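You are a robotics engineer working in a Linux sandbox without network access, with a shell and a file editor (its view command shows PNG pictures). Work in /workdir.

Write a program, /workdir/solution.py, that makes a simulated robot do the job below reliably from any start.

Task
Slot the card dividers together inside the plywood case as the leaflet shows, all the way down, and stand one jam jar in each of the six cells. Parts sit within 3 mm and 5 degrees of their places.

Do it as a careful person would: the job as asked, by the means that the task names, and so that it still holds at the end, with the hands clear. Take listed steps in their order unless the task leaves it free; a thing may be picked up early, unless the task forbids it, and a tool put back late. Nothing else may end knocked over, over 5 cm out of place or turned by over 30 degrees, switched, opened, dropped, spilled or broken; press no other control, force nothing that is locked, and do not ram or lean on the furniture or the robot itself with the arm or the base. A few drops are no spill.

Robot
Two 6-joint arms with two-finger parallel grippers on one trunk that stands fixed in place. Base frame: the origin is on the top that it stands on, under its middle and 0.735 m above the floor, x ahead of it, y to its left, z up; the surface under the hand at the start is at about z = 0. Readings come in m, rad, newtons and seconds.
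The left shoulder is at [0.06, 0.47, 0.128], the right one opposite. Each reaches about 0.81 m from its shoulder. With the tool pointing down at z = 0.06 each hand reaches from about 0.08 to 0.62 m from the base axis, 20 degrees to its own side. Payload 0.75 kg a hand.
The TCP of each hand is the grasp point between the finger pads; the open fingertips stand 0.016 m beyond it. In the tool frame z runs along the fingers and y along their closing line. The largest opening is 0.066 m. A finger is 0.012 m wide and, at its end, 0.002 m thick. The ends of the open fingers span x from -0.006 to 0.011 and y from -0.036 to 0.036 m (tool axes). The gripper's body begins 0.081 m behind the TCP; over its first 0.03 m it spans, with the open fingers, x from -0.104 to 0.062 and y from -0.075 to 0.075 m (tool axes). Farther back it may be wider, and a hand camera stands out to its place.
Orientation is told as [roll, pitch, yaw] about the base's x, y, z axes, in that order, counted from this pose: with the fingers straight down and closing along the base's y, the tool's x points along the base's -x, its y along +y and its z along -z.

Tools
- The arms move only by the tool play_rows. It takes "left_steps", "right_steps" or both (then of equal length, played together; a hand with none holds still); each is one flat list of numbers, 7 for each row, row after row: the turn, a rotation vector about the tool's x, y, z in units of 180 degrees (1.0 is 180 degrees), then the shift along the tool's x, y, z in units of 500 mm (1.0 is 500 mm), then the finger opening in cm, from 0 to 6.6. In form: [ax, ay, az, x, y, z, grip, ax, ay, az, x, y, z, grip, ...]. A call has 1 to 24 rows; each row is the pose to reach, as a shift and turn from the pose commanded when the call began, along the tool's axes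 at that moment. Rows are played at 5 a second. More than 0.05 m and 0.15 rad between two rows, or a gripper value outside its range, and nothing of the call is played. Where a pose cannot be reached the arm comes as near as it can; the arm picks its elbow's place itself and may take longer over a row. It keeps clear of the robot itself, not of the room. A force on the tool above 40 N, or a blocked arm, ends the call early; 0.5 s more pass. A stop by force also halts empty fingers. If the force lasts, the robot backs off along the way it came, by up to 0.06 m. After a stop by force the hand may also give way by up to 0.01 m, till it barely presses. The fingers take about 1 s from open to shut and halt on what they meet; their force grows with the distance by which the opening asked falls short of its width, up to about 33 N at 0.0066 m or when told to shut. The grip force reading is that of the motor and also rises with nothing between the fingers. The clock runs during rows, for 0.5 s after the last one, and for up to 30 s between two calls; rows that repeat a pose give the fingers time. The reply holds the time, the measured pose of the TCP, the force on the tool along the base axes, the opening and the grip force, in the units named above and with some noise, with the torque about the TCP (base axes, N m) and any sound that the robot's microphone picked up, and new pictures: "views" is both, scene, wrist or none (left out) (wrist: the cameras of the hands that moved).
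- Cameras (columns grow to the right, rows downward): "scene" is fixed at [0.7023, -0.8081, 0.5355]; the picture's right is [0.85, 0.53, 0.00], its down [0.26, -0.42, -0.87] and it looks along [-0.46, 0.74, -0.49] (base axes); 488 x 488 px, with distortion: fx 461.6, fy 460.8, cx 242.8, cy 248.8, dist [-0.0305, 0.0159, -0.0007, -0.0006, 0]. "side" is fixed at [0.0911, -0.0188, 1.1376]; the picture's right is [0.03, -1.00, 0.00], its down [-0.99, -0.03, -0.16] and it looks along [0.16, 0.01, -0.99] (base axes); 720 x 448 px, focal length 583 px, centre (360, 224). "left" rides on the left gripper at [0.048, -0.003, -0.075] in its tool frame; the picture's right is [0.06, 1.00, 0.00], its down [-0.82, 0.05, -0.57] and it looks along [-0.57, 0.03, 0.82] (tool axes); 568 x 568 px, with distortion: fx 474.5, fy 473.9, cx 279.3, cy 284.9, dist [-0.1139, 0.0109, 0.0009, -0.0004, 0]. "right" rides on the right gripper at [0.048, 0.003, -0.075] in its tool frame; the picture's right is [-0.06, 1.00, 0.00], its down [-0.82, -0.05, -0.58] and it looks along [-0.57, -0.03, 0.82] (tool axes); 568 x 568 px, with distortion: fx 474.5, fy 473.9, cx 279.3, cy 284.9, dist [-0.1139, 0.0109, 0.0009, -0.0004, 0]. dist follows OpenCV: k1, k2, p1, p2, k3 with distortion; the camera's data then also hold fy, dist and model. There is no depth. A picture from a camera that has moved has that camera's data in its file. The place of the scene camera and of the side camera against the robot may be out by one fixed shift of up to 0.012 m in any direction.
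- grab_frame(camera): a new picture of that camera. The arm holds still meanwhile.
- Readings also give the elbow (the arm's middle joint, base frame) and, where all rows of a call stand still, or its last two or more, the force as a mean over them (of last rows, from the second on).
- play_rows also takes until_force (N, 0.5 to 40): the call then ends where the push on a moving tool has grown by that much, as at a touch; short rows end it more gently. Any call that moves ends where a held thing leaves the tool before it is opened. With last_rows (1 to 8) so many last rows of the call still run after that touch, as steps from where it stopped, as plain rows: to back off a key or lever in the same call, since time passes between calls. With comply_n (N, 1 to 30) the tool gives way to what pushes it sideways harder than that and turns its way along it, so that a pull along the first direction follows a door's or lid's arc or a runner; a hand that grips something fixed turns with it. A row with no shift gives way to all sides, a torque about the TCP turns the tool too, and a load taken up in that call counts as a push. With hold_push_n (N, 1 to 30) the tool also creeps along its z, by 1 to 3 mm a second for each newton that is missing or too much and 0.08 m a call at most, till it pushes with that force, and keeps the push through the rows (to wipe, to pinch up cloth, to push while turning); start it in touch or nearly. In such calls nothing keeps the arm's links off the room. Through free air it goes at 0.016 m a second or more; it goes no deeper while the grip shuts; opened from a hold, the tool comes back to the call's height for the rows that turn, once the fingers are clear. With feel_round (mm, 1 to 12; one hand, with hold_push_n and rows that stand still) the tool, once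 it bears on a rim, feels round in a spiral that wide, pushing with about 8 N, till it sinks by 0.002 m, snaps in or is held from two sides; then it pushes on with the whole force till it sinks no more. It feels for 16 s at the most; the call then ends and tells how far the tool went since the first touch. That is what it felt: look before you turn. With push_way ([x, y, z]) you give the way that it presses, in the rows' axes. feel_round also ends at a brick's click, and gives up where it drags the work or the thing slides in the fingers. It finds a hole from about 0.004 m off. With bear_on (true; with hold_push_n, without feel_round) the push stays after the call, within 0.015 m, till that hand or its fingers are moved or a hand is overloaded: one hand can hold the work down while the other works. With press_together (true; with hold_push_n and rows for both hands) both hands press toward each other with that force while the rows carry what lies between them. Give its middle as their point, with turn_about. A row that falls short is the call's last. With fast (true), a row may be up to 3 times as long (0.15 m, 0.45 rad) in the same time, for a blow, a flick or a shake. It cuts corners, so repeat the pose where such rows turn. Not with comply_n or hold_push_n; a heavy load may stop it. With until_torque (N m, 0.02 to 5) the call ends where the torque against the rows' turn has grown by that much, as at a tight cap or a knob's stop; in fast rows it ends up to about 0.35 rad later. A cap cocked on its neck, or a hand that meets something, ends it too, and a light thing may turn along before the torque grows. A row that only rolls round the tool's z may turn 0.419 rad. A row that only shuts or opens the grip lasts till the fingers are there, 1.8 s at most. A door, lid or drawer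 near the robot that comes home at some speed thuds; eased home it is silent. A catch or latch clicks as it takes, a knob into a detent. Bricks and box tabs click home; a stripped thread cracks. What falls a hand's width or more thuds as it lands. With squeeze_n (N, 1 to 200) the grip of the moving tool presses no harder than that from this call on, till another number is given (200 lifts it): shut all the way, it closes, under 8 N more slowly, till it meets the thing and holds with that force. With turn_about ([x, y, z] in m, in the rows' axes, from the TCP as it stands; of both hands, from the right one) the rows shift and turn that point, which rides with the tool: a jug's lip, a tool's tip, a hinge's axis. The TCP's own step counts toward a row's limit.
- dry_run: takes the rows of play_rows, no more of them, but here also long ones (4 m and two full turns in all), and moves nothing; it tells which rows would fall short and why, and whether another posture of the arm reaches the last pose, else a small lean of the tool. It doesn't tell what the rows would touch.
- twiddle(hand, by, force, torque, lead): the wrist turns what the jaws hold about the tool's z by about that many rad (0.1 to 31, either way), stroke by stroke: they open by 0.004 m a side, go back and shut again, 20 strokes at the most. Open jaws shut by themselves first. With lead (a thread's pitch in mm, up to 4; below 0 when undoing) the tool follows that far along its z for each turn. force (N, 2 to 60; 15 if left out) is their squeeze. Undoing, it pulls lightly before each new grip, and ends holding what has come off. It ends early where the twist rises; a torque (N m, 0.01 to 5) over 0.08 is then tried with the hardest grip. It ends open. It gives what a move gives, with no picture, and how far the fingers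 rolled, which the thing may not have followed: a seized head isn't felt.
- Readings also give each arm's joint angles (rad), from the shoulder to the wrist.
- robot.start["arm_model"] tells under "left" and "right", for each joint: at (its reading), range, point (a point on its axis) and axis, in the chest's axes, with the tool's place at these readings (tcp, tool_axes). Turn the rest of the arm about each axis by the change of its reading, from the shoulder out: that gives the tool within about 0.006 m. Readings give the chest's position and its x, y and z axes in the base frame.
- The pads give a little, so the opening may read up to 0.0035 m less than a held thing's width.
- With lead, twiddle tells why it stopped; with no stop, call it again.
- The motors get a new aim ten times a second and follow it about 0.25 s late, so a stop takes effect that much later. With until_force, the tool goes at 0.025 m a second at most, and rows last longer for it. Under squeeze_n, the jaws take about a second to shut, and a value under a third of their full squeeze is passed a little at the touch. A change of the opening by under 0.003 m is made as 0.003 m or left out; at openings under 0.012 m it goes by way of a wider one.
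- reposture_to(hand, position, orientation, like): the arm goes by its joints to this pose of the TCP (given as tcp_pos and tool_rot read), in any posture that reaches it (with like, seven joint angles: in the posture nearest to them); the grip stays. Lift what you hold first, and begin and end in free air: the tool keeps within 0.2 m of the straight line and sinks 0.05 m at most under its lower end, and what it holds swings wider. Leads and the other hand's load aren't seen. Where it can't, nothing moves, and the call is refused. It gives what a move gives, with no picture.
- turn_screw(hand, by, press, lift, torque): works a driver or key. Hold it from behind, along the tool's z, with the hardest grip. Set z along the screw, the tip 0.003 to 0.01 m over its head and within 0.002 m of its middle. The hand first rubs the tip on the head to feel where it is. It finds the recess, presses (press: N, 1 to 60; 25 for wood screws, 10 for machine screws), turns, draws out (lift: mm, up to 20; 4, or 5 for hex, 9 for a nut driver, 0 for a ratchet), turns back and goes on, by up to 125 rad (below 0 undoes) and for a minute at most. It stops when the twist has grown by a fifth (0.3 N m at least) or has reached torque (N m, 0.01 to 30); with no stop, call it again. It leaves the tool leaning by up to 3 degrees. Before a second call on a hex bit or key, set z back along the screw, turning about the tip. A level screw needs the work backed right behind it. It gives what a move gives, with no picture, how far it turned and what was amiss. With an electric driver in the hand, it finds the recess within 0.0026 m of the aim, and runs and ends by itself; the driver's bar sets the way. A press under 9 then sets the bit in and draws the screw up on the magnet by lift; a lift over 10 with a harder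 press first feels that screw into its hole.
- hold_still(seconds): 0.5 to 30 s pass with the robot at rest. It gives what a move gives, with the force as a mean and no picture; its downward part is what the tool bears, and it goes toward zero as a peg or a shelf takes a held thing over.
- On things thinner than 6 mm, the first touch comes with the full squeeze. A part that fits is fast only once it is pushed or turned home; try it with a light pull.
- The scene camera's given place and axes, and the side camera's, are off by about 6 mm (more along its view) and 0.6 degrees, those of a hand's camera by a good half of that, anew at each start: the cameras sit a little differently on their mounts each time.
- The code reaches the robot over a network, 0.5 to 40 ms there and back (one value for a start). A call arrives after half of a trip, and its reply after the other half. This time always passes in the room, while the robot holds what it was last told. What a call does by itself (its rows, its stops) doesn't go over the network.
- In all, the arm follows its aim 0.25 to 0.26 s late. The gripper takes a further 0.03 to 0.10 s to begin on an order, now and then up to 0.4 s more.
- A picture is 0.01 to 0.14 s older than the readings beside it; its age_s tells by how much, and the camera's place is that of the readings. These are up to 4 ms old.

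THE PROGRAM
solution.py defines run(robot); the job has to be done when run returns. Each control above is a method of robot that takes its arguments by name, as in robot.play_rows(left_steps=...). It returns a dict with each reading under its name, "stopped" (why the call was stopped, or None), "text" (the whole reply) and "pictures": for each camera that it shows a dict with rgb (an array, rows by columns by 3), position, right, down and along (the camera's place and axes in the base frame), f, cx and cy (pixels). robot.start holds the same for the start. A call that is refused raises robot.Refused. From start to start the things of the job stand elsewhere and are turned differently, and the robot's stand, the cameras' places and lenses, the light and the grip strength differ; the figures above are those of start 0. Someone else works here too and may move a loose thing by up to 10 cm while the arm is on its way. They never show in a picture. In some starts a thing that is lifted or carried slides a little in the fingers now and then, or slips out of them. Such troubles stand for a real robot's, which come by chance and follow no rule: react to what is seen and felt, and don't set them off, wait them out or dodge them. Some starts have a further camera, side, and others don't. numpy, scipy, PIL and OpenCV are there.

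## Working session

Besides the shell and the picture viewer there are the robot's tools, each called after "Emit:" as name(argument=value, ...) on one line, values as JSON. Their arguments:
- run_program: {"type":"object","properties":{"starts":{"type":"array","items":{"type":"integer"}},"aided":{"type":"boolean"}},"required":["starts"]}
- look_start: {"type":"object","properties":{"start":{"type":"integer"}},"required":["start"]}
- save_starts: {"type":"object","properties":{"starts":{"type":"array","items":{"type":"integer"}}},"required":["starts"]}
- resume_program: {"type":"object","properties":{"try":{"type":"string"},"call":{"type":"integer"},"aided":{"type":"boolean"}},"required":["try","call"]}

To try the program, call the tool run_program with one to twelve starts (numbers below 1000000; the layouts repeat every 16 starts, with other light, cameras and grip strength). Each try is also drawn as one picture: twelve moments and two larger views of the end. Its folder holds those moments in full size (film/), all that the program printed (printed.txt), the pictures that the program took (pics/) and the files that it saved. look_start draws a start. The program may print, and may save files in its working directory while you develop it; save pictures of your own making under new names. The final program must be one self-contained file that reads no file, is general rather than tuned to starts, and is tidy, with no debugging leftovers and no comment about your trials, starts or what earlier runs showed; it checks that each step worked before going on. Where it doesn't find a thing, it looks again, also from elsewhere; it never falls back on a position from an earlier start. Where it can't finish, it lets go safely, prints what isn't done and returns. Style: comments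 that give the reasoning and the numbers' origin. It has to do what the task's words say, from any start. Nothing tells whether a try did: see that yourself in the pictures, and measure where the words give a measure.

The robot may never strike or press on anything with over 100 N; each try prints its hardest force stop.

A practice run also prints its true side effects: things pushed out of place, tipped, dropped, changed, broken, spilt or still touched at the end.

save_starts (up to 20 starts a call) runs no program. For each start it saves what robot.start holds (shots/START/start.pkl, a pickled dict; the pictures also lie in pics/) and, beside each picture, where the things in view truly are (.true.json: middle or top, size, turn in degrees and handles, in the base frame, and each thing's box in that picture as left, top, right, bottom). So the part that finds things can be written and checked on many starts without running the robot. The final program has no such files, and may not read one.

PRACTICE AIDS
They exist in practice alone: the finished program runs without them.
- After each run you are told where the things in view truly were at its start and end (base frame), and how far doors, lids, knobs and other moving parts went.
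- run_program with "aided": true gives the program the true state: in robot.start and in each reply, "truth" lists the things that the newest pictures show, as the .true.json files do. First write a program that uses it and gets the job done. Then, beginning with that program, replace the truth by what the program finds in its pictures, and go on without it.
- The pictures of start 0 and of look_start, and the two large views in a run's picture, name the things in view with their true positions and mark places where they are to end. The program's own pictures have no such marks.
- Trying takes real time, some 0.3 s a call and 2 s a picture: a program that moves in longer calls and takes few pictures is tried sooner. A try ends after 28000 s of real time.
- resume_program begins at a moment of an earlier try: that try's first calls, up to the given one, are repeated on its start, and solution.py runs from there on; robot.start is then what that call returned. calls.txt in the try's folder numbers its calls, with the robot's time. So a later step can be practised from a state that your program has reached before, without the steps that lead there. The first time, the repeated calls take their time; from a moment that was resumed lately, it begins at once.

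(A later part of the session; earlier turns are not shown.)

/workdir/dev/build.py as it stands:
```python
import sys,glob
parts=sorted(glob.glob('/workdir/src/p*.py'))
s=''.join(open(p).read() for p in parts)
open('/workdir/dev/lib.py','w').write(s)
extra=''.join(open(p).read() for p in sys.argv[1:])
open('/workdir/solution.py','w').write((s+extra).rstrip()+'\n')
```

Emit:
run_program(starts=[105,200,202,203,204,205,206,207,208,209,210,211], aided=true)

```text
start 105: the program ran to its end; ended at 246 s after 126 calls; force stops 0; side effects: none; picture: runs/017_start105/film.png
truly, at the start (base frame, m): plywood jar case middle [0.258, -0.036, 0.05], turned 10.0 degrees; long divider middle [0.319, 0.222, 0.041], turned -26.0 degrees; long divider middle [0.304, 0.19, 0.041], turned -26.0 degrees; long divider middle [0.288, 0.157, 0.041], turned -26.0 degrees; cross divider middle [0.374, 0.44, 0.041], turned 24.0 degrees; cross divider middle [0.388, 0.407, 0.041], turned 24.0 degrees; cross divider middle [0.402, 0.374, 0.041], turned 24.0 degrees; cross divider middle [0.417, 0.341, 0.041], turned 24.0 degrees; plum jam jar middle [0.251, -0.221, 0.044], turned -71.0 degrees; plum jam jar middle [0.428, -0.41, 0.044], turned 80.0 degrees; plum jam jar middle [0.367, -0.268, 0.044], turned 27.0 degrees; plum jam jar middle [0.177, -0.339, 0.044], turned -152.0 degrees; plum jam jar middle [0.472, -0.08, 0.044], turned 177.0 degrees; plum jam jar middle [0.316, -0.374, 0.044], turned 134.0 degrees; narrow divider stand middle [0.304, 0.19, 0.012], turned -116.0 degrees; wide divider stand middle [0.395, 0.391, 0.012], turned -66.0 degrees
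truly, at the end (base frame, m): plywood jar case middle [0.258, -0.036, 0.05], turned 10.0 degrees; long divider middle [0.319, 0.222, 0.041], turned -26.0 degrees; long divider middle [0.304, 0.19, 0.041], turned -26.0 degrees; long divider middle [0.288, 0.157, 0.041], turned -26.0 degrees; cross divider middle [0.374, 0.44, 0.041], turned 24.0 degrees; cross divider middle [0.388, 0.407, 0.041], turned 24.0 degrees; cross divider middle [0.402, 0.374, 0.041], turned 24.0 degrees; cross divider middle [0.417, 0.341, 0.041], turned 24.0 degrees; plum jam jar middle [0.251, -0.221, 0.044], turned -71.0 degrees; plum jam jar middle [0.428, -0.41, 0.044], turned 80.0 degrees; plum jam jar middle [0.367, -0.268, 0.044], turned 27.0 degrees; plum jam jar middle [0.177, -0.339, 0.044], turned -152.0 degrees; plum jam jar middle [0.472, -0.08, 0.044], turned 177.0 degrees; plum jam jar middle [0.316, -0.374, 0.044], turned 134.0 degrees; wide divider stand middle [0.395, 0.391, 0.012], turned -66.0 degrees; narrow divider stand middle [0.304, 0.19, 0.012], turned -116.0 degrees
END @126 t246 r262 pictures 33 cpu 28

start 200: the program ran to its end; ended at 320 s after 173 calls; force stops 0; side effects: none; picture: runs/017_start200/film.png
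truly, at the start (base frame, m): plywood jar case middle [0.285, 0.114, 0.05], turned 169.0 degrees; long divider middle [0.266, 0.368, 0.041], turned -5.0 degrees; long divider middle [0.263, 0.333, 0.041], turned -5.0 degrees; long divider middle [0.26, 0.297, 0.041], turned -5.0 degrees; cross divider middle [0.386, 0.554, 0.041], turned -11.0 degrees; cross divider middle [0.379, 0.519, 0.041], turned -11.0 degrees; cross divider middle [0.372, 0.483, 0.041], turned -11.0 degrees; cross divider middle [0.365, 0.448, 0.041], turned -11.0 degrees; plum jam jar middle [0.329, -0.059, 0.044], turned -75.0 degrees; plum jam jar middle [0.395, -0.29, 0.044], turned -94.0 degrees; plum jam jar middle [0.145, -0.191, 0.044], turned -87.0 degrees; plum jam jar middle [0.431, -0.058, 0.044], turned 144.0 degrees; plum jam jar middle [0.156, -0.113, 0.044], turned 95.0 degrees; plum jam jar middle [0.264, -0.159, 0.044], turned -143.0 degrees; wide divider stand middle [0.376, 0.501, 0.012], turned -101.0 degrees; narrow divider stand middle [0.263, 0.333, 0.012], turned -95.0 degrees
truly, at the end (base frame, m): plywood jar case middle [0.285, 0.114, 0.05], turned 169.0 degrees; long divider middle [0.266, 0.368, 0.041], turned -5.0 degrees; long divider middle [0.263, 0.333, 0.041], turned -5.0 degrees; long divider middle [0.26, 0.297, 0.041], turned -5.0 degrees; cross divider middle [0.386, 0.554, 0.041], turned -11.0 degrees; cross divider middle [0.379, 0.519, 0.041], turned -11.0 degrees; cross divider middle [0.372, 0.483, 0.041], turned -11.0 degrees; cross divider middle [0.365, 0.448, 0.041], turned -11.0 degrees; plum jam jar middle [0.329, -0.059, 0.044], turned -75.0 degrees; plum jam jar middle [0.395, -0.29, 0.044], turned -94.0 degrees; plum jam jar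 middle [0.145, -0.191, 0.044], turned -87.0 degrees; plum jam jar middle [0.431, -0.058, 0.044], turned 144.0 degrees; plum jam jar middle [0.156, -0.113, 0.044], turned 95.0 degrees; plum jam jar middle [0.264, -0.159, 0.044], turned -143.0 degrees; narrow divider stand middle [0.263, 0.333, 0.012], turned -95.0 degrees; wide divider stand middle [0.376, 0.501, 0.012], turned -101.0 degrees
END @173 t320 r315 pictures 49 cpu 43

start 202: the program ran to its end; ended at 251 s after 137 calls; force stops 0; side effects: none; picture: runs/017_start202/film.png
truly, at the start (base frame, m): plywood jar case middle [0.291, -0.092, 0.05], turned -88.0 degrees; long divider middle [0.282, 0.175, 0.041], turned 26.0 degrees; long divider middle [0.298, 0.143, 0.041], turned 26.0 degrees; long divider middle [0.314, 0.11, 0.041], turned 26.0 degrees; cross divider middle [0.313, 0.39, 0.041], turned -9.0 degrees; cross divider middle [0.307, 0.355, 0.041], turned -9.0 degrees; cross divider middle [0.301, 0.319, 0.041], turned -9.0 degrees; cross divider middle [0.296, 0.284, 0.041], turned -9.0 degrees; plum jam jar middle [0.079, -0.25, 0.044], turned 80.0 degrees; plum jam jar middle [0.147, 0.013, 0.044], turned -92.0 degrees; plum jam jar middle [0.35, -0.452, 0.044], turned 36.0 degrees; plum jam jar middle [0.362, -0.295, 0.044], turned -96.0 degrees; plum jam jar middle [0.447, -0.196, 0.044], turned -176.0 degrees; plum jam jar middle [0.179, -0.318, 0.044], turned 148.0 degrees; narrow divider stand middle [0.298, 0.143, 0.012], turned -64.0 degrees; wide divider stand middle [0.304, 0.337, 0.012], turned -99.0 degrees
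truly, at the end (base frame, m): plywood jar case middle [0.291, -0.092, 0.05], turned -88.0 degrees; long divider middle [0.282, 0.175, 0.041], turned 26.0 degrees; long divider middle [0.298, 0.143, 0.041], turned 26.0 degrees; long divider middle [0.314, 0.11, 0.041], turned 26.0 degrees; cross divider middle [0.313, 0.39, 0.041], turned -9.0 degrees; cross divider middle [0.307, 0.355, 0.041], turned -9.0 degrees; cross divider middle [0.301, 0.319, 0.041], turned -9.0 degrees; cross divider middle [0.296, 0.284, 0.041], turned -9.0 degrees; plum jam jar middle [0.079, -0.25, 0.044], turned 80.0 degrees; plum jam jar middle [0.147, 0.013, 0.044], turned -92.0 degrees; plum jam jar middle [0.35, -0.452, 0.044], turned 36.0 degrees; plum jam jar middle [0.362, -0.295, 0.044], turned -96.0 degrees; plum jam jar middle [0.447, -0.196, 0.044], turned -176.0 degrees; plum jam jar middle [0.179, -0.318, 0.044], turned 148.0 degrees; wide divider stand middle [0.304, 0.337, 0.012], turned -99.0 degrees
END @137 t251 r262 pictures 38 cpu 36

start 203: the program ran to its end; ended at 249 s after 131 calls; force stops 0; side effects: none; picture: runs/017_start203/film.png
truly, at the start (base frame, m): plywood jar case middle [0.307, 0.048, 0.05], turned 173.0 degrees; long divider middle [0.321, 0.274, 0.041], turned -4.0 degrees; long divider middle [0.318, 0.238, 0.041], turned -4.0 degrees; long divider middle [0.315, 0.203, 0.041], turned -4.0 degrees; cross divider middle [0.397, 0.451, 0.041], turned 6.0 degrees; cross divider middle [0.401, 0.415, 0.041], turned 6.0 degrees; cross divider middle [0.405, 0.379, 0.041], turned 6.0 degrees; cross divider middle [0.409, 0.343, 0.041], turned 6.0 degrees; plum jam jar middle [0.187, -0.114, 0.044], turned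 -13.0 degrees; plum jam jar middle [0.369, -0.42, 0.044], turned -4.0 degrees; plum jam jar middle [0.256, -0.267, 0.044], turned -80.0 degrees; plum jam jar middle [0.414, -0.15, 0.044], turned 3.0 degrees; plum jam jar middle [0.4, -0.245, 0.044], turned 163.0 degrees; plum jam jar middle [0.242, -0.37, 0.044], turned 50.0 degrees; narrow divider stand middle [0.318, 0.238, 0.012], turned -94.0 degrees; wide divider stand middle [0.403, 0.397, 0.012], turned -84.0 degrees
truly, at the end (base frame, m): plywood jar case middle [0.307, 0.048, 0.05], turned 173.0 degrees; long divider middle [0.321, 0.274, 0.041], turned -4.0 degrees; long divider middle [0.318, 0.238, 0.041], turned -4.0 degrees; long divider middle [0.315, 0.203, 0.041], turned -4.0 degrees; cross divider middle [0.397, 0.451, 0.041], turned 6.0 degrees; cross divider middle [0.401, 0.415, 0.041], turned 6.0 degrees; cross divider middle [0.405, 0.379, 0.041], turned 6.0 degrees; cross divider middle [0.409, 0.343, 0.041], turned 6.0 degrees; plum jam jar middle [0.187, -0.114, 0.044], turned -13.0 degrees; plum jam jar middle [0.369, -0.42, 0.044], turned -4.0 degrees; plum jam jar middle [0.256, -0.267, 0.044], turned -80.0 degrees; plum jam jar middle [0.414, -0.15, 0.044], turned 3.0 degrees; plum jam jar middle [0.4, -0.245, 0.044], turned 163.0 degrees; plum jam jar middle [0.242, -0.37, 0.044], turned 50.0 degrees; wide divider stand middle [0.403, 0.397, 0.012], turned -84.0 degrees; narrow divider stand middle [0.318, 0.238, 0.012], turned -94.0 degrees
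END @131 t249 r259 pictures 35 cpu 29

start 204: the program ran to its end; ended at 242 s after 131 calls; force stops 0; side effects: none; picture: runs/017_start204/film.png
truly, at the start (base frame, m): plywood jar case middle [0.366, 0.074, 0.05], turned -85.0 degrees; long divider middle [0.311, 0.353, 0.041], turned -2.0 degrees; long divider middle [0.31, 0.317, 0.041], turned -2.0 degrees; long divider middle [0.309, 0.281, 0.041], turned -2.0 degrees; cross divider middle [0.302, 0.546, 0.041], turned 17.0 degrees; cross divider middle [0.313, 0.511, 0.041], turned 17.0 degrees; cross divider middle [0.323, 0.477, 0.041], turned 17.0 degrees; cross divider middle [0.334, 0.442, 0.041], turned 17.0 degrees; plum jam jar middle [0.197, 0.042, 0.044], turned -43.0 degrees; plum jam jar middle [0.402, -0.307, 0.044], turned 18.0 degrees; plum jam jar middle [0.291, -0.252, 0.044], turned -22.0 degrees; plum jam jar middle [0.45, -0.109, 0.044], turned 18.0 degrees; plum jam jar middle [0.251, -0.139, 0.044], turned -15.0 degrees; plum jam jar middle [0.55, -0.244, 0.044], turned -159.0 degrees; narrow divider stand middle [0.31, 0.317, 0.012], turned -92.0 degrees; leaflet middle [0.618, 0.149, 0.133], turned -89.0 degrees
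truly, at the end (base frame, m): plywood jar case middle [0.366, 0.074, 0.05], turned -85.0 degrees; long divider middle [0.311, 0.353, 0.041], turned -2.0 degrees; long divider middle [0.31, 0.317, 0.041], turned -2.0 degrees; long divider middle [0.309, 0.281, 0.041], turned -2.0 degrees; cross divider middle [0.302, 0.546, 0.041], turned 17.0 degrees; cross divider middle [0.313, 0.511, 0.041], turned 17.0 degrees; cross divider middle [0.323, 0.477, 0.041], turned 17.0 degrees; cross divider middle [0.334, 0.442, 0.041], turned 17.0 degrees; plum jam jar middle [0.197, 0.042, 0.044], turned -43.0 degrees; plum jam jar middle [0.402, -0.307, 0.044], turned 18.0 degrees; plum jam jar middle [0.291, -0.252, 0.044], turned -22.0 degrees; plum jam jar middle [0.45, -0.109, 0.044], turned 18.0 degrees; plum jam jar middle [0.251, -0.139, 0.044], turned -15.0 degrees; plum jam jar middle [0.55, -0.244, 0.044], turned -159.0 degrees; narrow divider stand middle [0.31, 0.317, 0.012], turned -92.0 degrees; wide divider stand middle [0.318, 0.494, 0.012], turned -73.0 degrees
END @131 t242 r249 pictures 37 cpu 30

start 205: the program ran to its end; ended at 299 s after 164 calls; force stops 0; side effects: none; picture: runs/017_start205/film.png
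truly, at the start (base frame, m): plywood jar case middle [0.346, -0.013, 0.05], turned -90.0 degrees; long divider middle [0.322, 0.235, 0.041], turned 3.0 degrees; long divider middle [0.323, 0.199, 0.041], turned 3.0 degrees; long divider middle [0.325, 0.163, 0.041], turned 3.0 degrees; cross divider middle [0.277, 0.416, 0.041], turned -22.0 degrees; cross divider middle [0.264, 0.382, 0.041], turned -22.0 degrees; cross divider middle [0.25, 0.349, 0.041], turned -22.0 degrees; cross divider middle [0.237, 0.315, 0.041], turned -22.0 degrees; plum jam jar middle [0.159, -0.297, 0.044], turned 10.0 degrees; plum jam jar middle [0.269, -0.246, 0.044], turned -166.0 degrees; plum jam jar middle [0.405, -0.2, 0.044], turned -99.0 degrees; plum jam jar middle [0.378, -0.42, 0.044], turned 134.0 degrees; plum jam jar middle [0.499, -0.095, 0.044], turned -81.0 degrees; plum jam jar middle [0.523, -0.297, 0.044], turned -163.0 degrees; narrow divider stand middle [0.323, 0.199, 0.012], turned -87.0 degrees; wide divider stand middle [0.257, 0.366, 0.012], turned -112.0 degrees
truly, at the end (base frame, m): plywood jar case middle [0.346, -0.013, 0.05], turned -90.0 degrees; long divider middle [0.322, 0.235, 0.041], turned 3.0 degrees; long divider middle [0.323, 0.199, 0.041], turned 3.0 degrees; long divider middle [0.325, 0.163, 0.041], turned 3.0 degrees; cross divider middle [0.277, 0.416, 0.041], turned -22.0 degrees; cross divider middle [0.264, 0.382, 0.041], turned -22.0 degrees; cross divider middle [0.25, 0.349, 0.041], turned -22.0 degrees; cross divider middle [0.237, 0.315, 0.041], turned -22.0 degrees; plum jam jar middle [0.159, -0.297, 0.044], turned 10.0 degrees; plum jam jar middle [0.269, -0.246, 0.044], turned -166.0 degrees; plum jam jar middle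 [0.405, -0.2, 0.044], turned -99.0 degrees; plum jam jar middle [0.378, -0.42, 0.044], turned 134.0 degrees; plum jam jar middle [0.499, -0.095, 0.044], turned -81.0 degrees; plum jam jar middle [0.523, -0.297, 0.044], turned -163.0 degrees; narrow divider stand middle [0.323, 0.199, 0.012], turned -87.0 degrees; wide divider stand middle [0.257, 0.366, 0.012], turned -112.0 degrees
END @164 t299 r289 pictures 43 cpu 31

start 206: the program ran to its end; ended at 217 s after 121 calls; force stops 0; side effects: none; picture: runs/017_start206/film.png
truly, at the start (base frame, m): plywood jar case middle [0.338, -0.033, 0.05], turned -97.0 degrees; long divider middle [0.317, 0.227, 0.041], turned 10.0 degrees; long divider middle [0.323, 0.191, 0.041], turned 10.0 degrees; long divider middle [0.329, 0.156, 0.041], turned 10.0 degrees; cross divider middle [0.351, 0.412, 0.041], turned -39.0 degrees; cross divider middle [0.328, 0.384, 0.041], turned -39.0 degrees; cross divider middle [0.305, 0.356, 0.041], turned -39.0 degrees; cross divider middle [0.283, 0.329, 0.041], turned -39.0 degrees; plum jam jar middle [0.168, -0.104, 0.044], turned -92.0 degrees; plum jam jar middle [0.148, -0.196, 0.044], turned 97.0 degrees; plum jam jar middle [0.472, -0.365, 0.044], turned -153.0 degrees; plum jam jar middle [0.418, -0.272, 0.044], turned 9.0 degrees; plum jam jar middle [0.256, -0.265, 0.044], turned -128.0 degrees; plum jam jar middle [0.271, -0.382, 0.044], turned -121.0 degrees; narrow divider stand middle [0.323, 0.191, 0.012], turned -80.0 degrees; wide divider stand middle [0.317, 0.37, 0.012], turned -129.0 degrees
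truly, at the end (base frame, m): plywood jar case middle [0.338, -0.033, 0.05], turned -97.0 degrees; long divider middle [0.317, 0.227, 0.041], turned 10.0 degrees; long divider middle [0.323, 0.191, 0.041], turned 10.0 degrees; long divider middle [0.329, 0.156, 0.041], turned 10.0 degrees; cross divider middle [0.351, 0.412, 0.041], turned -39.0 degrees; cross divider middle [0.328, 0.384, 0.041], turned -39.0 degrees; cross divider middle [0.305, 0.356, 0.041], turned -39.0 degrees; cross divider middle [0.283, 0.329, 0.041], turned -39.0 degrees; plum jam jar middle [0.168, -0.104, 0.044], turned -92.0 degrees; plum jam jar middle [0.148, -0.196, 0.044], turned 97.0 degrees; plum jam jar middle [0.472, -0.365, 0.044], turned -153.0 degrees; plum jam jar middle [0.418, -0.272, 0.044], turned 9.0 degrees; plum jam jar middle [0.256, -0.265, 0.044], turned -128.0 degrees; plum jam jar middle [0.271, -0.382, 0.044], turned -121.0 degrees; wide divider stand middle [0.317, 0.37, 0.012], turned -129.0 degrees; narrow divider stand middle [0.323, 0.191, 0.012], turned -80.0 degrees
END @121 t217 r229 pictures 33 cpu 25

start 207: the program ran to its end; ended at 225 s after 119 calls; force stops 0; side effects: none; picture: runs/017_start207/film.png
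truly, at the start (base frame, m): plywood jar case middle [0.428, -0.073, 0.05], turned 92.0 degrees; long divider middle [0.394, 0.209, 0.041], turned -29.0 degrees; long divider middle [0.377, 0.178, 0.041], turned -29.0 degrees; long divider middle [0.359, 0.146, 0.041], turned -29.0 degrees; cross divider middle [0.312, 0.426, 0.041], turned -1.0 degrees; cross divider middle [0.312, 0.39, 0.041], turned -1.0 degrees; cross divider middle [0.311, 0.354, 0.041], turned -1.0 degrees; cross divider middle [0.311, 0.318, 0.041], turned -1.0 degrees; plum jam jar middle [0.42, -0.406, 0.044], turned 135.0 degrees; plum jam jar middle [0.204, -0.016, 0.044], turned 142.0 degrees; plum jam jar middle [0.263, -0.1, 0.044], turned 13.0 degrees; plum jam jar middle [0.481, -0.307, 0.044], turned 139.0 degrees; plum jam jar middle [0.266, -0.251, 0.044], turned -37.0 degrees; plum jam jar middle [0.176, -0.215, 0.044], turned -22.0 degrees; narrow divider stand middle [0.377, 0.178, 0.012], turned -119.0 degrees; wide divider stand middle [0.311, 0.372, 0.012], turned -91.0 degrees
truly, at the end (base frame, m): plywood jar case middle [0.428, -0.073, 0.05], turned 92.0 degrees; long divider middle [0.394, 0.209, 0.041], turned -29.0 degrees; long divider middle [0.377, 0.178, 0.041], turned -29.0 degrees; long divider middle [0.359, 0.146, 0.041], turned -29.0 degrees; cross divider middle [0.312, 0.426, 0.041], turned -1.0 degrees; cross divider middle [0.312, 0.39, 0.041], turned -1.0 degrees; cross divider middle [0.311, 0.354, 0.041], turned -1.0 degrees; cross divider middle [0.311, 0.318, 0.041], turned -1.0 degrees; plum jam jar middle [0.42, -0.406, 0.044], turned 135.0 degrees; plum jam jar middle [0.204, -0.016, 0.044], turned 142.0 degrees; plum jam jar middle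 [0.263, -0.1, 0.044], turned 13.0 degrees; plum jam jar middle [0.481, -0.307, 0.044], turned 139.0 degrees; plum jam jar middle [0.266, -0.251, 0.044], turned -37.0 degrees; plum jam jar middle [0.176, -0.215, 0.044], turned -22.0 degrees; wide divider stand middle [0.311, 0.372, 0.012], turned -91.0 degrees; narrow divider stand middle [0.377, 0.178, 0.012], turned -119.0 degrees
END @119 t225 r228 pictures 33 cpu 28

start 208: the program ran to its end; ended at 302 s after 171 calls; force stops 0; side effects: none; picture: runs/017_start208/film.png
truly, at the start (base frame, m): plywood jar case middle [0.387, -0.048, 0.05], turned -105.0 degrees; long divider middle [0.235, 0.231, 0.041], turned -2.0 degrees; long divider middle [0.233, 0.195, 0.041], turned -2.0 degrees; long divider middle [0.232, 0.159, 0.041], turned -2.0 degrees; cross divider middle [0.265, 0.425, 0.041], turned -3.0 degrees; cross divider middle [0.263, 0.389, 0.041], turned -3.0 degrees; cross divider middle [0.261, 0.353, 0.041], turned -3.0 degrees; cross divider middle [0.26, 0.317, 0.041], turned -3.0 degrees; plum jam jar middle [0.097, -0.261, 0.044], turned 48.0 degrees; plum jam jar middle [0.222, -0.291, 0.044], turned -157.0 degrees; plum jam jar middle [0.178, -0.004, 0.044], turned 110.0 degrees; plum jam jar middle [0.353, -0.319, 0.044], turned -42.0 degrees; plum jam jar middle [0.546, -0.278, 0.044], turned 41.0 degrees; plum jam jar middle [0.432, -0.455, 0.044], turned 107.0 degrees; narrow divider stand middle [0.233, 0.195, 0.012], turned -92.0 degrees; leaflet middle [0.636, 0.061, 0.133], turned -89.0 degrees
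truly, at the end (base frame, m): plywood jar case middle [0.387, -0.048, 0.05], turned -105.0 degrees; long divider middle [0.235, 0.231, 0.041], turned -2.0 degrees; long divider middle [0.233, 0.195, 0.041], turned -2.0 degrees; long divider middle [0.232, 0.159, 0.041], turned -2.0 degrees; cross divider middle [0.265, 0.425, 0.041], turned -3.0 degrees; cross divider middle [0.263, 0.389, 0.041], turned -3.0 degrees; cross divider middle [0.261, 0.353, 0.041], turned -3.0 degrees; cross divider middle [0.26, 0.317, 0.041], turned -3.0 degrees; plum jam jar middle [0.097, -0.261, 0.044], turned 48.0 degrees; plum jam jar middle [0.222, -0.291, 0.044], turned -157.0 degrees; plum jam jar middle [0.178, -0.004, 0.044], turned 110.0 degrees; plum jam jar middle [0.353, -0.319, 0.044], turned -42.0 degrees; plum jam jar middle [0.546, -0.278, 0.044], turned 41.0 degrees; plum jam jar middle [0.432, -0.455, 0.044], turned 107.0 degrees; masking tape roll middle [0.75, -0.57, 0.012], turned -65.0 degrees
END @171 t302 r307 pictures 49 cpu 30

start 209: the program ran to its end; ended at 300 s after 159 calls; force stops 0; side effects: none; picture: runs/017_start209/film.png
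truly, at the start (base frame, m): plywood jar case middle [0.383, -0.005, 0.05], turned -4.0 degrees; long divider middle [0.391, 0.212, 0.041], turned -3.0 degrees; long divider middle [0.389, 0.176, 0.041], turned -3.0 degrees; long divider middle [0.387, 0.14, 0.041], turned -3.0 degrees; cross divider middle [0.38, 0.405, 0.041], turned 2.0 degrees; cross divider middle [0.382, 0.369, 0.041], turned 2.0 degrees; cross divider middle [0.383, 0.333, 0.041], turned 2.0 degrees; cross divider middle [0.384, 0.297, 0.041], turned 2.0 degrees; plum jam jar middle [0.191, 0.009, 0.044], turned 128.0 degrees; plum jam jar middle [0.262, -0.266, 0.044], turned 32.0 degrees; plum jam jar middle [0.322, -0.463, 0.044], turned -147.0 degrees; plum jam jar middle [0.224, -0.406, 0.044], turned 86.0 degrees; plum jam jar middle [0.263, -0.161, 0.044], turned 32.0 degrees; plum jam jar middle [0.41, -0.225, 0.044], turned -159.0 degrees; narrow divider stand middle [0.389, 0.176, 0.012], turned -93.0 degrees; wide divider stand middle [0.382, 0.351, 0.012], turned -88.0 degrees
truly, at the end (base frame, m): plywood jar case middle [0.383, -0.005, 0.05], turned -4.0 degrees; long divider middle [0.391, 0.212, 0.041], turned -3.0 degrees; long divider middle [0.389, 0.176, 0.041], turned -3.0 degrees; long divider middle [0.387, 0.14, 0.041], turned -3.0 degrees; cross divider middle [0.38, 0.405, 0.041], turned 2.0 degrees; cross divider middle [0.382, 0.369, 0.041], turned 2.0 degrees; cross divider middle [0.383, 0.333, 0.041], turned 2.0 degrees; cross divider middle [0.384, 0.297, 0.041], turned 2.0 degrees; plum jam jar middle [0.191, 0.009, 0.044], turned 128.0 degrees; plum jam jar middle [0.262, -0.266, 0.044], turned 32.0 degrees; plum jam jar middle [0.322, -0.463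, 0.044], turned -147.0 degrees; plum jam jar middle [0.224, -0.406, 0.044], turned 86.0 degrees; plum jam jar middle [0.263, -0.161, 0.044], turned 32.0 degrees; plum jam jar middle [0.41, -0.225, 0.044], turned -159.0 degrees; wide divider stand middle [0.382, 0.351, 0.012], turned -88.0 degrees; narrow divider stand middle [0.389, 0.176, 0.012], turned -93.0 degrees
END @159 t300 r289 pictures 44 cpu 29

start 210: the program ran to its end; ended at 261 s after 140 calls; force stops 0; side effects: none; picture: runs/017_start210/film.png
truly, at the start (base frame, m): plywood jar case middle [0.372, -0.056, 0.05], turned -169.0 degrees; long divider middle [0.274, 0.199, 0.041], turned -1.0 degrees; long divider middle [0.273, 0.163, 0.041], turned -1.0 degrees; long divider middle [0.272, 0.127, 0.041], turned -1.0 degrees; cross divider middle [0.386, 0.432, 0.041], turned -38.0 degrees; cross divider middle [0.363, 0.403, 0.041], turned -38.0 degrees; cross divider middle [0.341, 0.375, 0.041], turned -38.0 degrees; cross divider middle [0.319, 0.346, 0.041], turned -38.0 degrees; plum jam jar middle [0.251, -0.406, 0.044], turned 80.0 degrees; plum jam jar middle [0.171, -0.05, 0.044], turned 152.0 degrees; plum jam jar middle [0.288, -0.281, 0.044], turned 38.0 degrees; plum jam jar middle [0.437, -0.245, 0.044], turned -4.0 degrees; plum jam jar middle [0.057, -0.115, 0.044], turned -103.0 degrees; plum jam jar middle [0.394, -0.388, 0.044], turned -30.0 degrees; narrow divider stand middle [0.273, 0.163, 0.012], turned -91.0 degrees; wide divider stand middle [0.352, 0.389, 0.012], turned -128.0 degrees
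truly, at the end (base frame, m): plywood jar case middle [0.372, -0.056, 0.05], turned -169.0 degrees; long divider middle [0.274, 0.199, 0.041], turned -1.0 degrees; long divider middle [0.273, 0.163, 0.041], turned -1.0 degrees; long divider middle [0.272, 0.127, 0.041], turned -1.0 degrees; cross divider middle [0.386, 0.432, 0.041], turned -38.0 degrees; cross divider middle [0.363, 0.403, 0.041], turned -38.0 degrees; cross divider middle [0.341, 0.375, 0.041], turned -38.0 degrees; cross divider middle [0.319, 0.346, 0.041], turned -38.0 degrees; plum jam jar middle [0.251, -0.406, 0.044], turned 80.0 degrees; plum jam jar middle [0.171, -0.05, 0.044], turned 152.0 degrees; plum jam jar middle [0.288, -0.281, 0.044], turned 38.0 degrees; plum jam jar middle [0.437, -0.245, 0.044], turned -4.0 degrees; plum jam jar middle [0.057, -0.115, 0.044], turned -103.0 degrees; plum jam jar middle [0.394, -0.388, 0.044], turned -30.0 degrees; wide divider stand middle [0.352, 0.389, 0.012], turned -128.0 degrees
END @140 t261 r263 pictures 39 cpu 27

start 211: the program ran to its end; ended at 248 s after 137 calls; force stops 0; side effects: none; picture: runs/017_start211/film.png
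truly, at the start (base frame, m): plywood jar case middle [0.232, 0.098, 0.05], turned 12.0 degrees; long divider middle [0.299, 0.347, 0.041], turned -27.0 degrees; long divider middle [0.283, 0.315, 0.041], turned -27.0 degrees; long divider middle [0.267, 0.283, 0.041], turned -27.0 degrees; cross divider middle [0.306, 0.586, 0.041], turned 5.0 degrees; cross divider middle [0.309, 0.551, 0.041], turned 5.0 degrees; cross divider middle [0.312, 0.515, 0.041], turned 5.0 degrees; cross divider middle [0.315, 0.479, 0.041], turned 5.0 degrees; plum jam jar middle [0.167, -0.09, 0.044], turned -28.0 degrees; plum jam jar middle [0.105, -0.234, 0.044], turned -156.0 degrees; plum jam jar middle [0.37, -0.329, 0.044], turned 176.0 degrees; plum jam jar middle [0.284, -0.193, 0.044], turned 158.0 degrees; plum jam jar middle [0.429, 0.142, 0.044], turned -103.0 degrees; plum jam jar middle [0.356, -0.086, 0.044], turned -129.0 degrees; narrow divider stand middle [0.283, 0.315, 0.012], turned -117.0 degrees; masking tape roll middle [0.7, -0.42, 0.012], turned -65.0 degrees
truly, at the end (base frame, m): plywood jar case middle [0.232, 0.098, 0.05], turned 12.0 degrees; long divider middle [0.299, 0.347, 0.041], turned -27.0 degrees; long divider middle [0.283, 0.315, 0.041], turned -27.0 degrees; long divider middle [0.267, 0.283, 0.041], turned -27.0 degrees; cross divider middle [0.306, 0.586, 0.041], turned 5.0 degrees; cross divider middle [0.309, 0.551, 0.041], turned 5.0 degrees; cross divider middle [0.312, 0.515, 0.041], turned 5.0 degrees; cross divider middle [0.315, 0.479, 0.041], turned 5.0 degrees; plum jam jar middle [0.167, -0.09, 0.044], turned -28.0 degrees; plum jam jar middle [0.105, -0.234, 0.044], turned -156.0 degrees; plum jam jar middle [0.37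, -0.329, 0.044], turned 176.0 degrees; plum jam jar middle [0.284, -0.193, 0.044], turned 158.0 degrees; plum jam jar middle [0.429, 0.142, 0.044], turned -103.0 degrees; plum jam jar middle [0.356, -0.086, 0.044], turned -129.0 degrees; narrow divider stand middle [0.283, 0.315, 0.012], turned -117.0 degrees; leaflet middle [0.601, 0.184, 0.133], turned -88.0 degrees
END @137 t248 r259 pictures 39 cpu 30
```

```bash
cd /workdir; cp /tmp/solution_015.py solution.py; for d in runs/017*; do echo -n "$(basename $d): "; grep "hunt \(narrow\|wide\)" $d/log.txt | awk '$5=="True"||$9>=0.6{printf "%s %s %s %s%s%s | ", $1, substr($4,1,1), substr($5,1,1), $9, ($5=="True"?" "$(NF-2):""), ($5=="True"?" "$(NF-1):"")}'; echo; done; grep "hunt jar" runs/017_start20[058]/log.txt | cut -d/ -f2 | cut -c1-100 | head -70
```

```text
017_start105: v22 n T 0.71 [302.2 190.3 | v23 n T 0.80 [304.3 190.9 | v26 w T 0.74 [394.9 392.2 | v27 w T 0.81 [395.0 392.5 | 
017_start200: v37 n T 0.87 [274.3 325.6 | v38 n T 0.85 [274.6 325.3 | v42 w T 0.93 [389.2 492.0 | v43 w T 0.87 [389.5 492.3 | 
017_start202: v27 n T 0.87 [299.9 142.1 | v28 n T 0.92 [298.6 142.5 | v31 w T 0.87 [301.7 336.8 | v32 w T 0.89 [301.6 335.9 | 
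017_start203: v22 n F 0.67 | v24 n T 0.86 [313.9 237.6 | v25 n T 0.88 [313.4 238.0 | v29 w T 0.83 [399.8 397.2 | v30 w T 0.90 [398.7 396.5 | 
017_start204: v24 n T 0.83 [309.6 313.3 | v25 n T 0.79 [310.6 312.8 | v28 w T 0.90 [319.0 489.0 | v29 w T 0.94 [319.9 489.4 | 
017_start205: v23 n T 0.76 [320.2 202.7 | v24 n T 0.90 [321.6 201.3 | v27 w T 0.92 [253.2 368.2 | v28 w T 0.88 [254.4 368.6 | 
017_start206: v22 n T 0.90 [322.4 191.8 | v23 n T 0.90 [321.5 191.4 | v26 w T 0.89 [315.4 370.8 | v27 w T 0.79 [315.5 370.4 | 
017_start207: v22 n T 0.81 [379.4 176.4 | v23 n T 0.89 [378.6 176.8 | v26 w T 0.91 [313.8 373.4 | v27 w T 0.90 [314.6 372.7 | 
017_start208: v24 n T 0.95 [233.2 193.7 | v25 n T 0.95 [233.6 193.6 | v28 w T 0.75 [262.1 370.0 | v29 w T 0.94 [262.5 369.4 | 
017_start209: v22 n T 0.74 [391.1 173.6 | v23 n T 0.89 [390.1 174.5 | v26 w T 0.76 [383.1 349.2 | v27 w T 0.84 [382.9 350.1 | 
017_start210: v22 n T 0.80 [264.6 162.5 | v23 n T 0.88 [265.7 163.3 | v26 w T 0.87 [345.5 390.4 | v27 w T 0.91 [345.9 390.6 | 
017_start211: v24 n T 0.87 [276.9 316.0 | v25 n T 0.80 [277.3 315.1 | v29 w T 0.80 [303.1 532.0 | v30 w T 0.80 [303.8 532.5 | 
017_start200
017_start200
017_start200
017_start200
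017_start200
017_start200
017_start200
017_start200
017_start200
017_start200
017_start200
017_start205
017_start205
017_start205
017_start205
017_start205
017_start205
017_start205
017_start205
017_start205
017_start205
017_start205
017_start205
017_start205
017_start205
017_start205
017_start205
017_start205
017_start205
017_start205
017_start205
017_start208
017_start208
017_start208
017_start208
017_start208
017_start208
017_start208
017_start208
017_start208
017_start208
017_start208
017_start208
017_start208
017_start208
017_start208
017_start208
017_start208
017_start208
017_start208
017_start208
017_start208
017_start208
017_start208
017_start208
017_start208
```

```bash
cd /workdir; grep -v "hunt \(jar\|wide\)" runs/017_start200/log.txt | cut -c1-110 | head -42; for s in 205 208 209; do echo == $s; grep "hunt jar" runs/017_start$s/log.txt | awk '{printf "%s%s %s %s %s| ", $1,$2, substr($5,1,1), $9, ($5=="True"?$(NF-2)" "$(NF-1):"")}'; echo; done
```

```text
  v1 l hunt case#0: False n 414 q 0.57  (8) 
  v2 r hunt case#0: False n 269 q 0.38  (8) 
  v3 l hunt case#0: False n 278 q 0.57  (8) 
  v4 l hunt case#0: False n 313 q 0.19  (8) 
  v5 r hunt case#0: False n 171 q 0.14  (8) 
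  v6 r hunt case#0: False n 368 q 0.31  (8) 
  v7 l hunt case#0: False n 311 q 0.38  (8) 
  v8 r hunt case#0: False n 315 q 0.16  (8) 
  v9 l hunt case#0: False n 408 q 0.25  (8) 
  v10 r hunt case#0: False n 280 q 0.19  (8) 
  v11 l hunt case#0: False n 356 q 0.16  (8) 
  v12 r hunt case#0: False n 581 q 0.11  (3) 
  v13 l hunt case#0: False n 471 q 0.12  (6) 
  v14 l hunt case#0: True n 478 q 0.91  (8) [299.6 110.7 0.0]
  v15 l hunt case#0: True n 403 q 0.88 s 0 [0.1 1.3 0.2 3.2 -1.1 -0.1] (8) [299.8 111.2 0.0]
  v16 l track case#0: True n 497 q 0.65 s 1 [1.7 -3.2 0.3 -11.9 -3.3 -1.1]
  v17 l track case#0: True n 437 q 0.86 s 1 [0.2 0.6 0.1 3.5 0.8 2.5]
  v18 r hunt case#0: True n 361 q 0.85 s 6 [38.9 0.2 7.3 -26.6 -61.5 -46.5] (8) [290.1 105.0 0.0]
  v19 r track case#0: True n 509 q 0.77 s 2 [-3.3 3.9 -1.2 5.1 -8.5 1.5]
  v20 r track case#0: True n 531 q 0.80 s 1 [0.8 -1.0 0.2 -1.5 -4.0 1.3]
  v21 r track case#0: True n 522 q 0.74 s 0 [-0.2 -0.3 0.4 -0.1 0.6 0.0]
  v22 r track case#0: True n 384 q 0.86 s 0 [-0.2 0.1 0.0 -0.6 -0.3 -0.9]
  v23 r track case#0: True n 348 q 0.72 s 0 [-0.0 0.3 -0.2 -0.3 -1.6 0.9]
  v24 r track case#0: True n 408 q 0.72 s 1 [-0.1 -0.8 -1.2 2.0 0.7 -1.2]
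  v25 r track case#0: True n 627 q 0.78 s 1 [1.1 0.5 0.1 1.0 -3.3 1.9]
  v26 r track case#0: True n 524 q 0.80 s 1 [-0.4 0.7 -0.7 2.3 0.6 -0.5]
  v27 r track case#0: True n 627 q 0.78 s 1 [0.2 -0.2 0.5 -0.6 1.6 0.9]
  v28 l track case#0: True n 648 q 0.80 s 1 [-5.9 -4.9 0.3 2.5 1.2 16.9]
  v29 l track case#0: True n 384 q 0.86 s 0 [-0.8 -0.9 0.0 -2.5 -0.9 2.5]
  v30 l track case#0: True n 614 q 0.74 s 1 [0.4 -0.4 -0.4 3.3 1.4 1.5]
  v31 l track case#0: True n 440 q 0.79 s 1 [-0.9 0.5 0.3 -1.7 -1.8 -1.8]
  v32 l track case#0: True n 649 q 0.82 s 1 [-0.2 -0.5 -0.5 1.0 -0.4 2.2]
  v33 l track case#0: True n 444 q 0.83 s 1 [0.1 -0.1 0.2 -0.8 1.0 -1.8]
  v34 l track case#0: True n 524 q 0.77 s 2 [-0.7 1.0 -0.6 3.2 1.5 -0.5]
  v35 l hunt narrow#1: False n 160 q 0.20  (8) 
  v36 r hunt narrow#1: False n 253 q 0.30  (8) 
  v37 l hunt narrow#1: True n 538 q 0.87  (8) [274.3 325.6 0.2]
  v38 l hunt narrow#1: True n 423 q 0.85  (8) [274.6 325.3 0.2]
left [-0.2  0.1 -0.2 -2.8 -3.7 -0.3] [ 1.1 -1.   3.3] [0.3 0.  0. ]
right [ 0.2  0.1  0.2 -3.7  0.4 -3. ] [-1.9  2.1  8.1] [ 0.1 -0.2 -0.2]
END @173 t320 r315 pictures 49 cpu 43
== 205
v29l F  | v30r T 0.85 [406.9 -196.6| v30r F 0.45 | v31l F 0.17 | v32l F 0.17 | v33r T 0.85 [382.3 -418.6| v33r T 0.83 [272.1 -245.6| v33r F  | v34r T 0.93 [164.3 -295.1| v34r F 0.31 | v35l F 0.21 | v36r T 0.83 [526.7 -292.9| v36r F 0.21 | v37l F 0.12 | v38r F 0.00 | v39l F 0.02 | v40r F 0.00 | v41l F 0.12 | v42l F 0.34 | v43r T 0.90 [500.3 -91.7| 
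== 208
v30l F 0.19 | v31r F 0.05 | v32l F 0.19 | v33l F 0.30 | v34r T 0.88 [355.2 -317.8| v34r T 0.79 [224.2 -290.8| v34r F  | v35r T 0.93 [98.3 -261.1| v35r T 0.89 [179.8 -5.8| v35r F 0.26 | v36l F 0.34 | v37r F 0.26 | v38l F 0.15 | v39r T 0.91 [434.0 -454.8| v39r F 0.34 | v40l F 0.11 | v41r F 0.03 | v42l F 0.18 | v43r F 0.18 | v44l F 0.37 | v45l F 0.37 | v46r F 0.22 | v47r F 0.00 | v48l F 0.24 | v49r T 0.93 [548.5 -277.7| 
== 209
v28l T 0.75 [193.4 7.0| v28l F 0.17 | v29r T 0.88 [410.1 -225.4| v29r T 0.81 [263.7 -160.2| v29r F 0.31 | v30l F 0.24 | v31l F 0.32 | v32r T 0.85 [322.2 -463.3| v32r T 0.83 [262.5 -265.2| v32r F 0.17 | v33r F 0.17 | v34l F 0.22 | v35r F 0.27 | v36l F 0.31 | v37r F 0.00 | v38l F 0.06 | v39r F 0.16 | v40l F 0.09 | v41r F 0.38 | v42l F 0.39 | v43l F 0.26 | v44r T 0.83 [223.9 -405.2| 
```

```bash
cd /workdir; python3 dev/build.py; awk 'length>120{print FILENAME": "FNR}' solution.py; diff /tmp/solution_015.py solution.py; cp solution.py /tmp/solution_018.py; cat dev/score.py
```

```text
409a410,412
>         # A face that is seen edge on is deep too, but its inverse depth runs on evenly across a seam.
>         even = np.abs(2 / (1 / ahead[0] + 1 / behind[0]) - points[keep, 2]) < 0.002
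>         bright, apart = contrast.mean(1), (np.abs(ahead[0] - behind[0]) > 0.008) & ~even
412d414
<         bright, apart = contrast.mean(1), np.abs(ahead[0] - behind[0]) > 0.008
633a636,638
>         self.forget()
> 
>     def forget(self):
1389a1395
>             aside += self.room.rng.uniform(-0.15, 0.15)    # so that a second search sees something new
1434a1441,1442
>         for thing in self.racks + self.jars:    # one that was taken for another would stay in the way of a retry
>             thing.forget()
1448c1456,1463
<         self.find([thing for thing in self.racks + self.jars if not thing.known()])
---
>         # Dividers that are seen in part pass for shorter ones, or for their neighbours. So the long ones
>         # are sought first, and each rack once more with the whole of it in the middle of the picture.
>         for rack in self.racks:
>             self.find([rack])
>             middle = rack.pose()[:2, 3]
>             rack.forget()
>             self.find([rack], [middle])
>         self.find(self.jars)
1704c1719
<         part.put(None, None, np.zeros((6, 6)))
---
>         part.forget()
import sys,re,numpy as np
def frame(things):
    """things: (name, centre, yaw). Finer case pose from the rounded places of case and dividers."""
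    c=[t for t in things if 'case' in t[0]][0]; p=np.array(c[1][:2])*1000; a0=a=np.radians(c[2])
    for _ in range(3):
        R=np.array([[np.cos(a),-np.sin(a)],[np.sin(a),np.cos(a)]]); A=[[1/.3,0,0],[0,1/.3,0],[0,0,1/np.radians(.3)]]
        b=[*((np.array(c[1][:2])*1000-p)@R/.3),(a0-a)/np.radians(.3)]
        for n,x,y in things:
            if 'divider' not in n or 'stand' in n or x[2]>.046: continue
            l=(np.array(x[:2])*1000-p)@R
            if abs(l[0])>110 or abs(l[1])>80: continue
            s=np.array([0,62*np.round(l[1]/62)]) if 'long' in n else np.array([62*(np.round(l[0]/62-.5)+.5),0]); w=(1/.7,1/.45) if 'long' in n else (1/.7,1/.5)
            A+=[[w[0],0,-s[1]*w[0]],[0,w[1],s[0]*w[1]]]; b+=list((l-s)*w)
        d=np.linalg.lstsq(np.array(A),np.array(b),rcond=None)[0]; p=p+R@d[:2]; a+=d[2]
    return p,a,np.array([[np.cos(a),-np.sin(a)],[np.sin(a),np.cos(a)]])
def offsets(things):
    p,a,R=frame(things); out=[]
    for n,x,y in things:
        if 'stand' in n or 'case' in n or 'leaflet' in n: continue
        l=(np.array(x[:2])*1000-p)@R
        if 'long' in n: s,z,t=np.array([0,62*np.clip(np.round(l[1]/62),-1,1)]),42,0
        elif 'cross' in n: s,z,t=np.array([62*(np.clip(np.round(l[0]/62-.5),-2,1)+.5),0]),42,90
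        else: s,z,t=np.array([62*np.clip(np.round(l[0]/62),-1,1),31*np.sign(l[1])]),53,None
        out.append((n,s,np.r_[l-s,x[2]*1000-z],0 if t is None else (y-np.degrees(a)-t+90)%180-90))
    return out
def summary(things):
    o=offsets(things); J=[x for x in o if 'jar' in x[0]]; D=[x for x in o if 'jar' not in x[0]]
    return 'dividers %d/%d seats worst %.1f mm %.1f deg; jars %d/%d cells: %s'%(len(D),len({(x[0],*x[1]) for x in D}),max(np.linalg.norm(x[2]) for x in D),max(abs(x[3]) for x in D),len(J),len({tuple(x[1]) for x in J}),' '.join('%.1f'%np.linalg.norm(x[2]) for x in J))
if __name__=='__main__':
    for line in sys.stdin:
        # compact form: start: c x y yaw | l x y z yaw ... (mm)
        if ':' not in line: continue
        name,rest=line.split(':'); things=[]
        for item in rest.split(';'):
            k,*v=item.split(); v=list(map(float,v)); n={'b':'case','l':'long divider','c':'cross divider','j':'jar'}[k]
            things.append((n,np.array(v[:3])/1000,v[3] if len(v)>3 else 0))
        print(name,summary(things))
```

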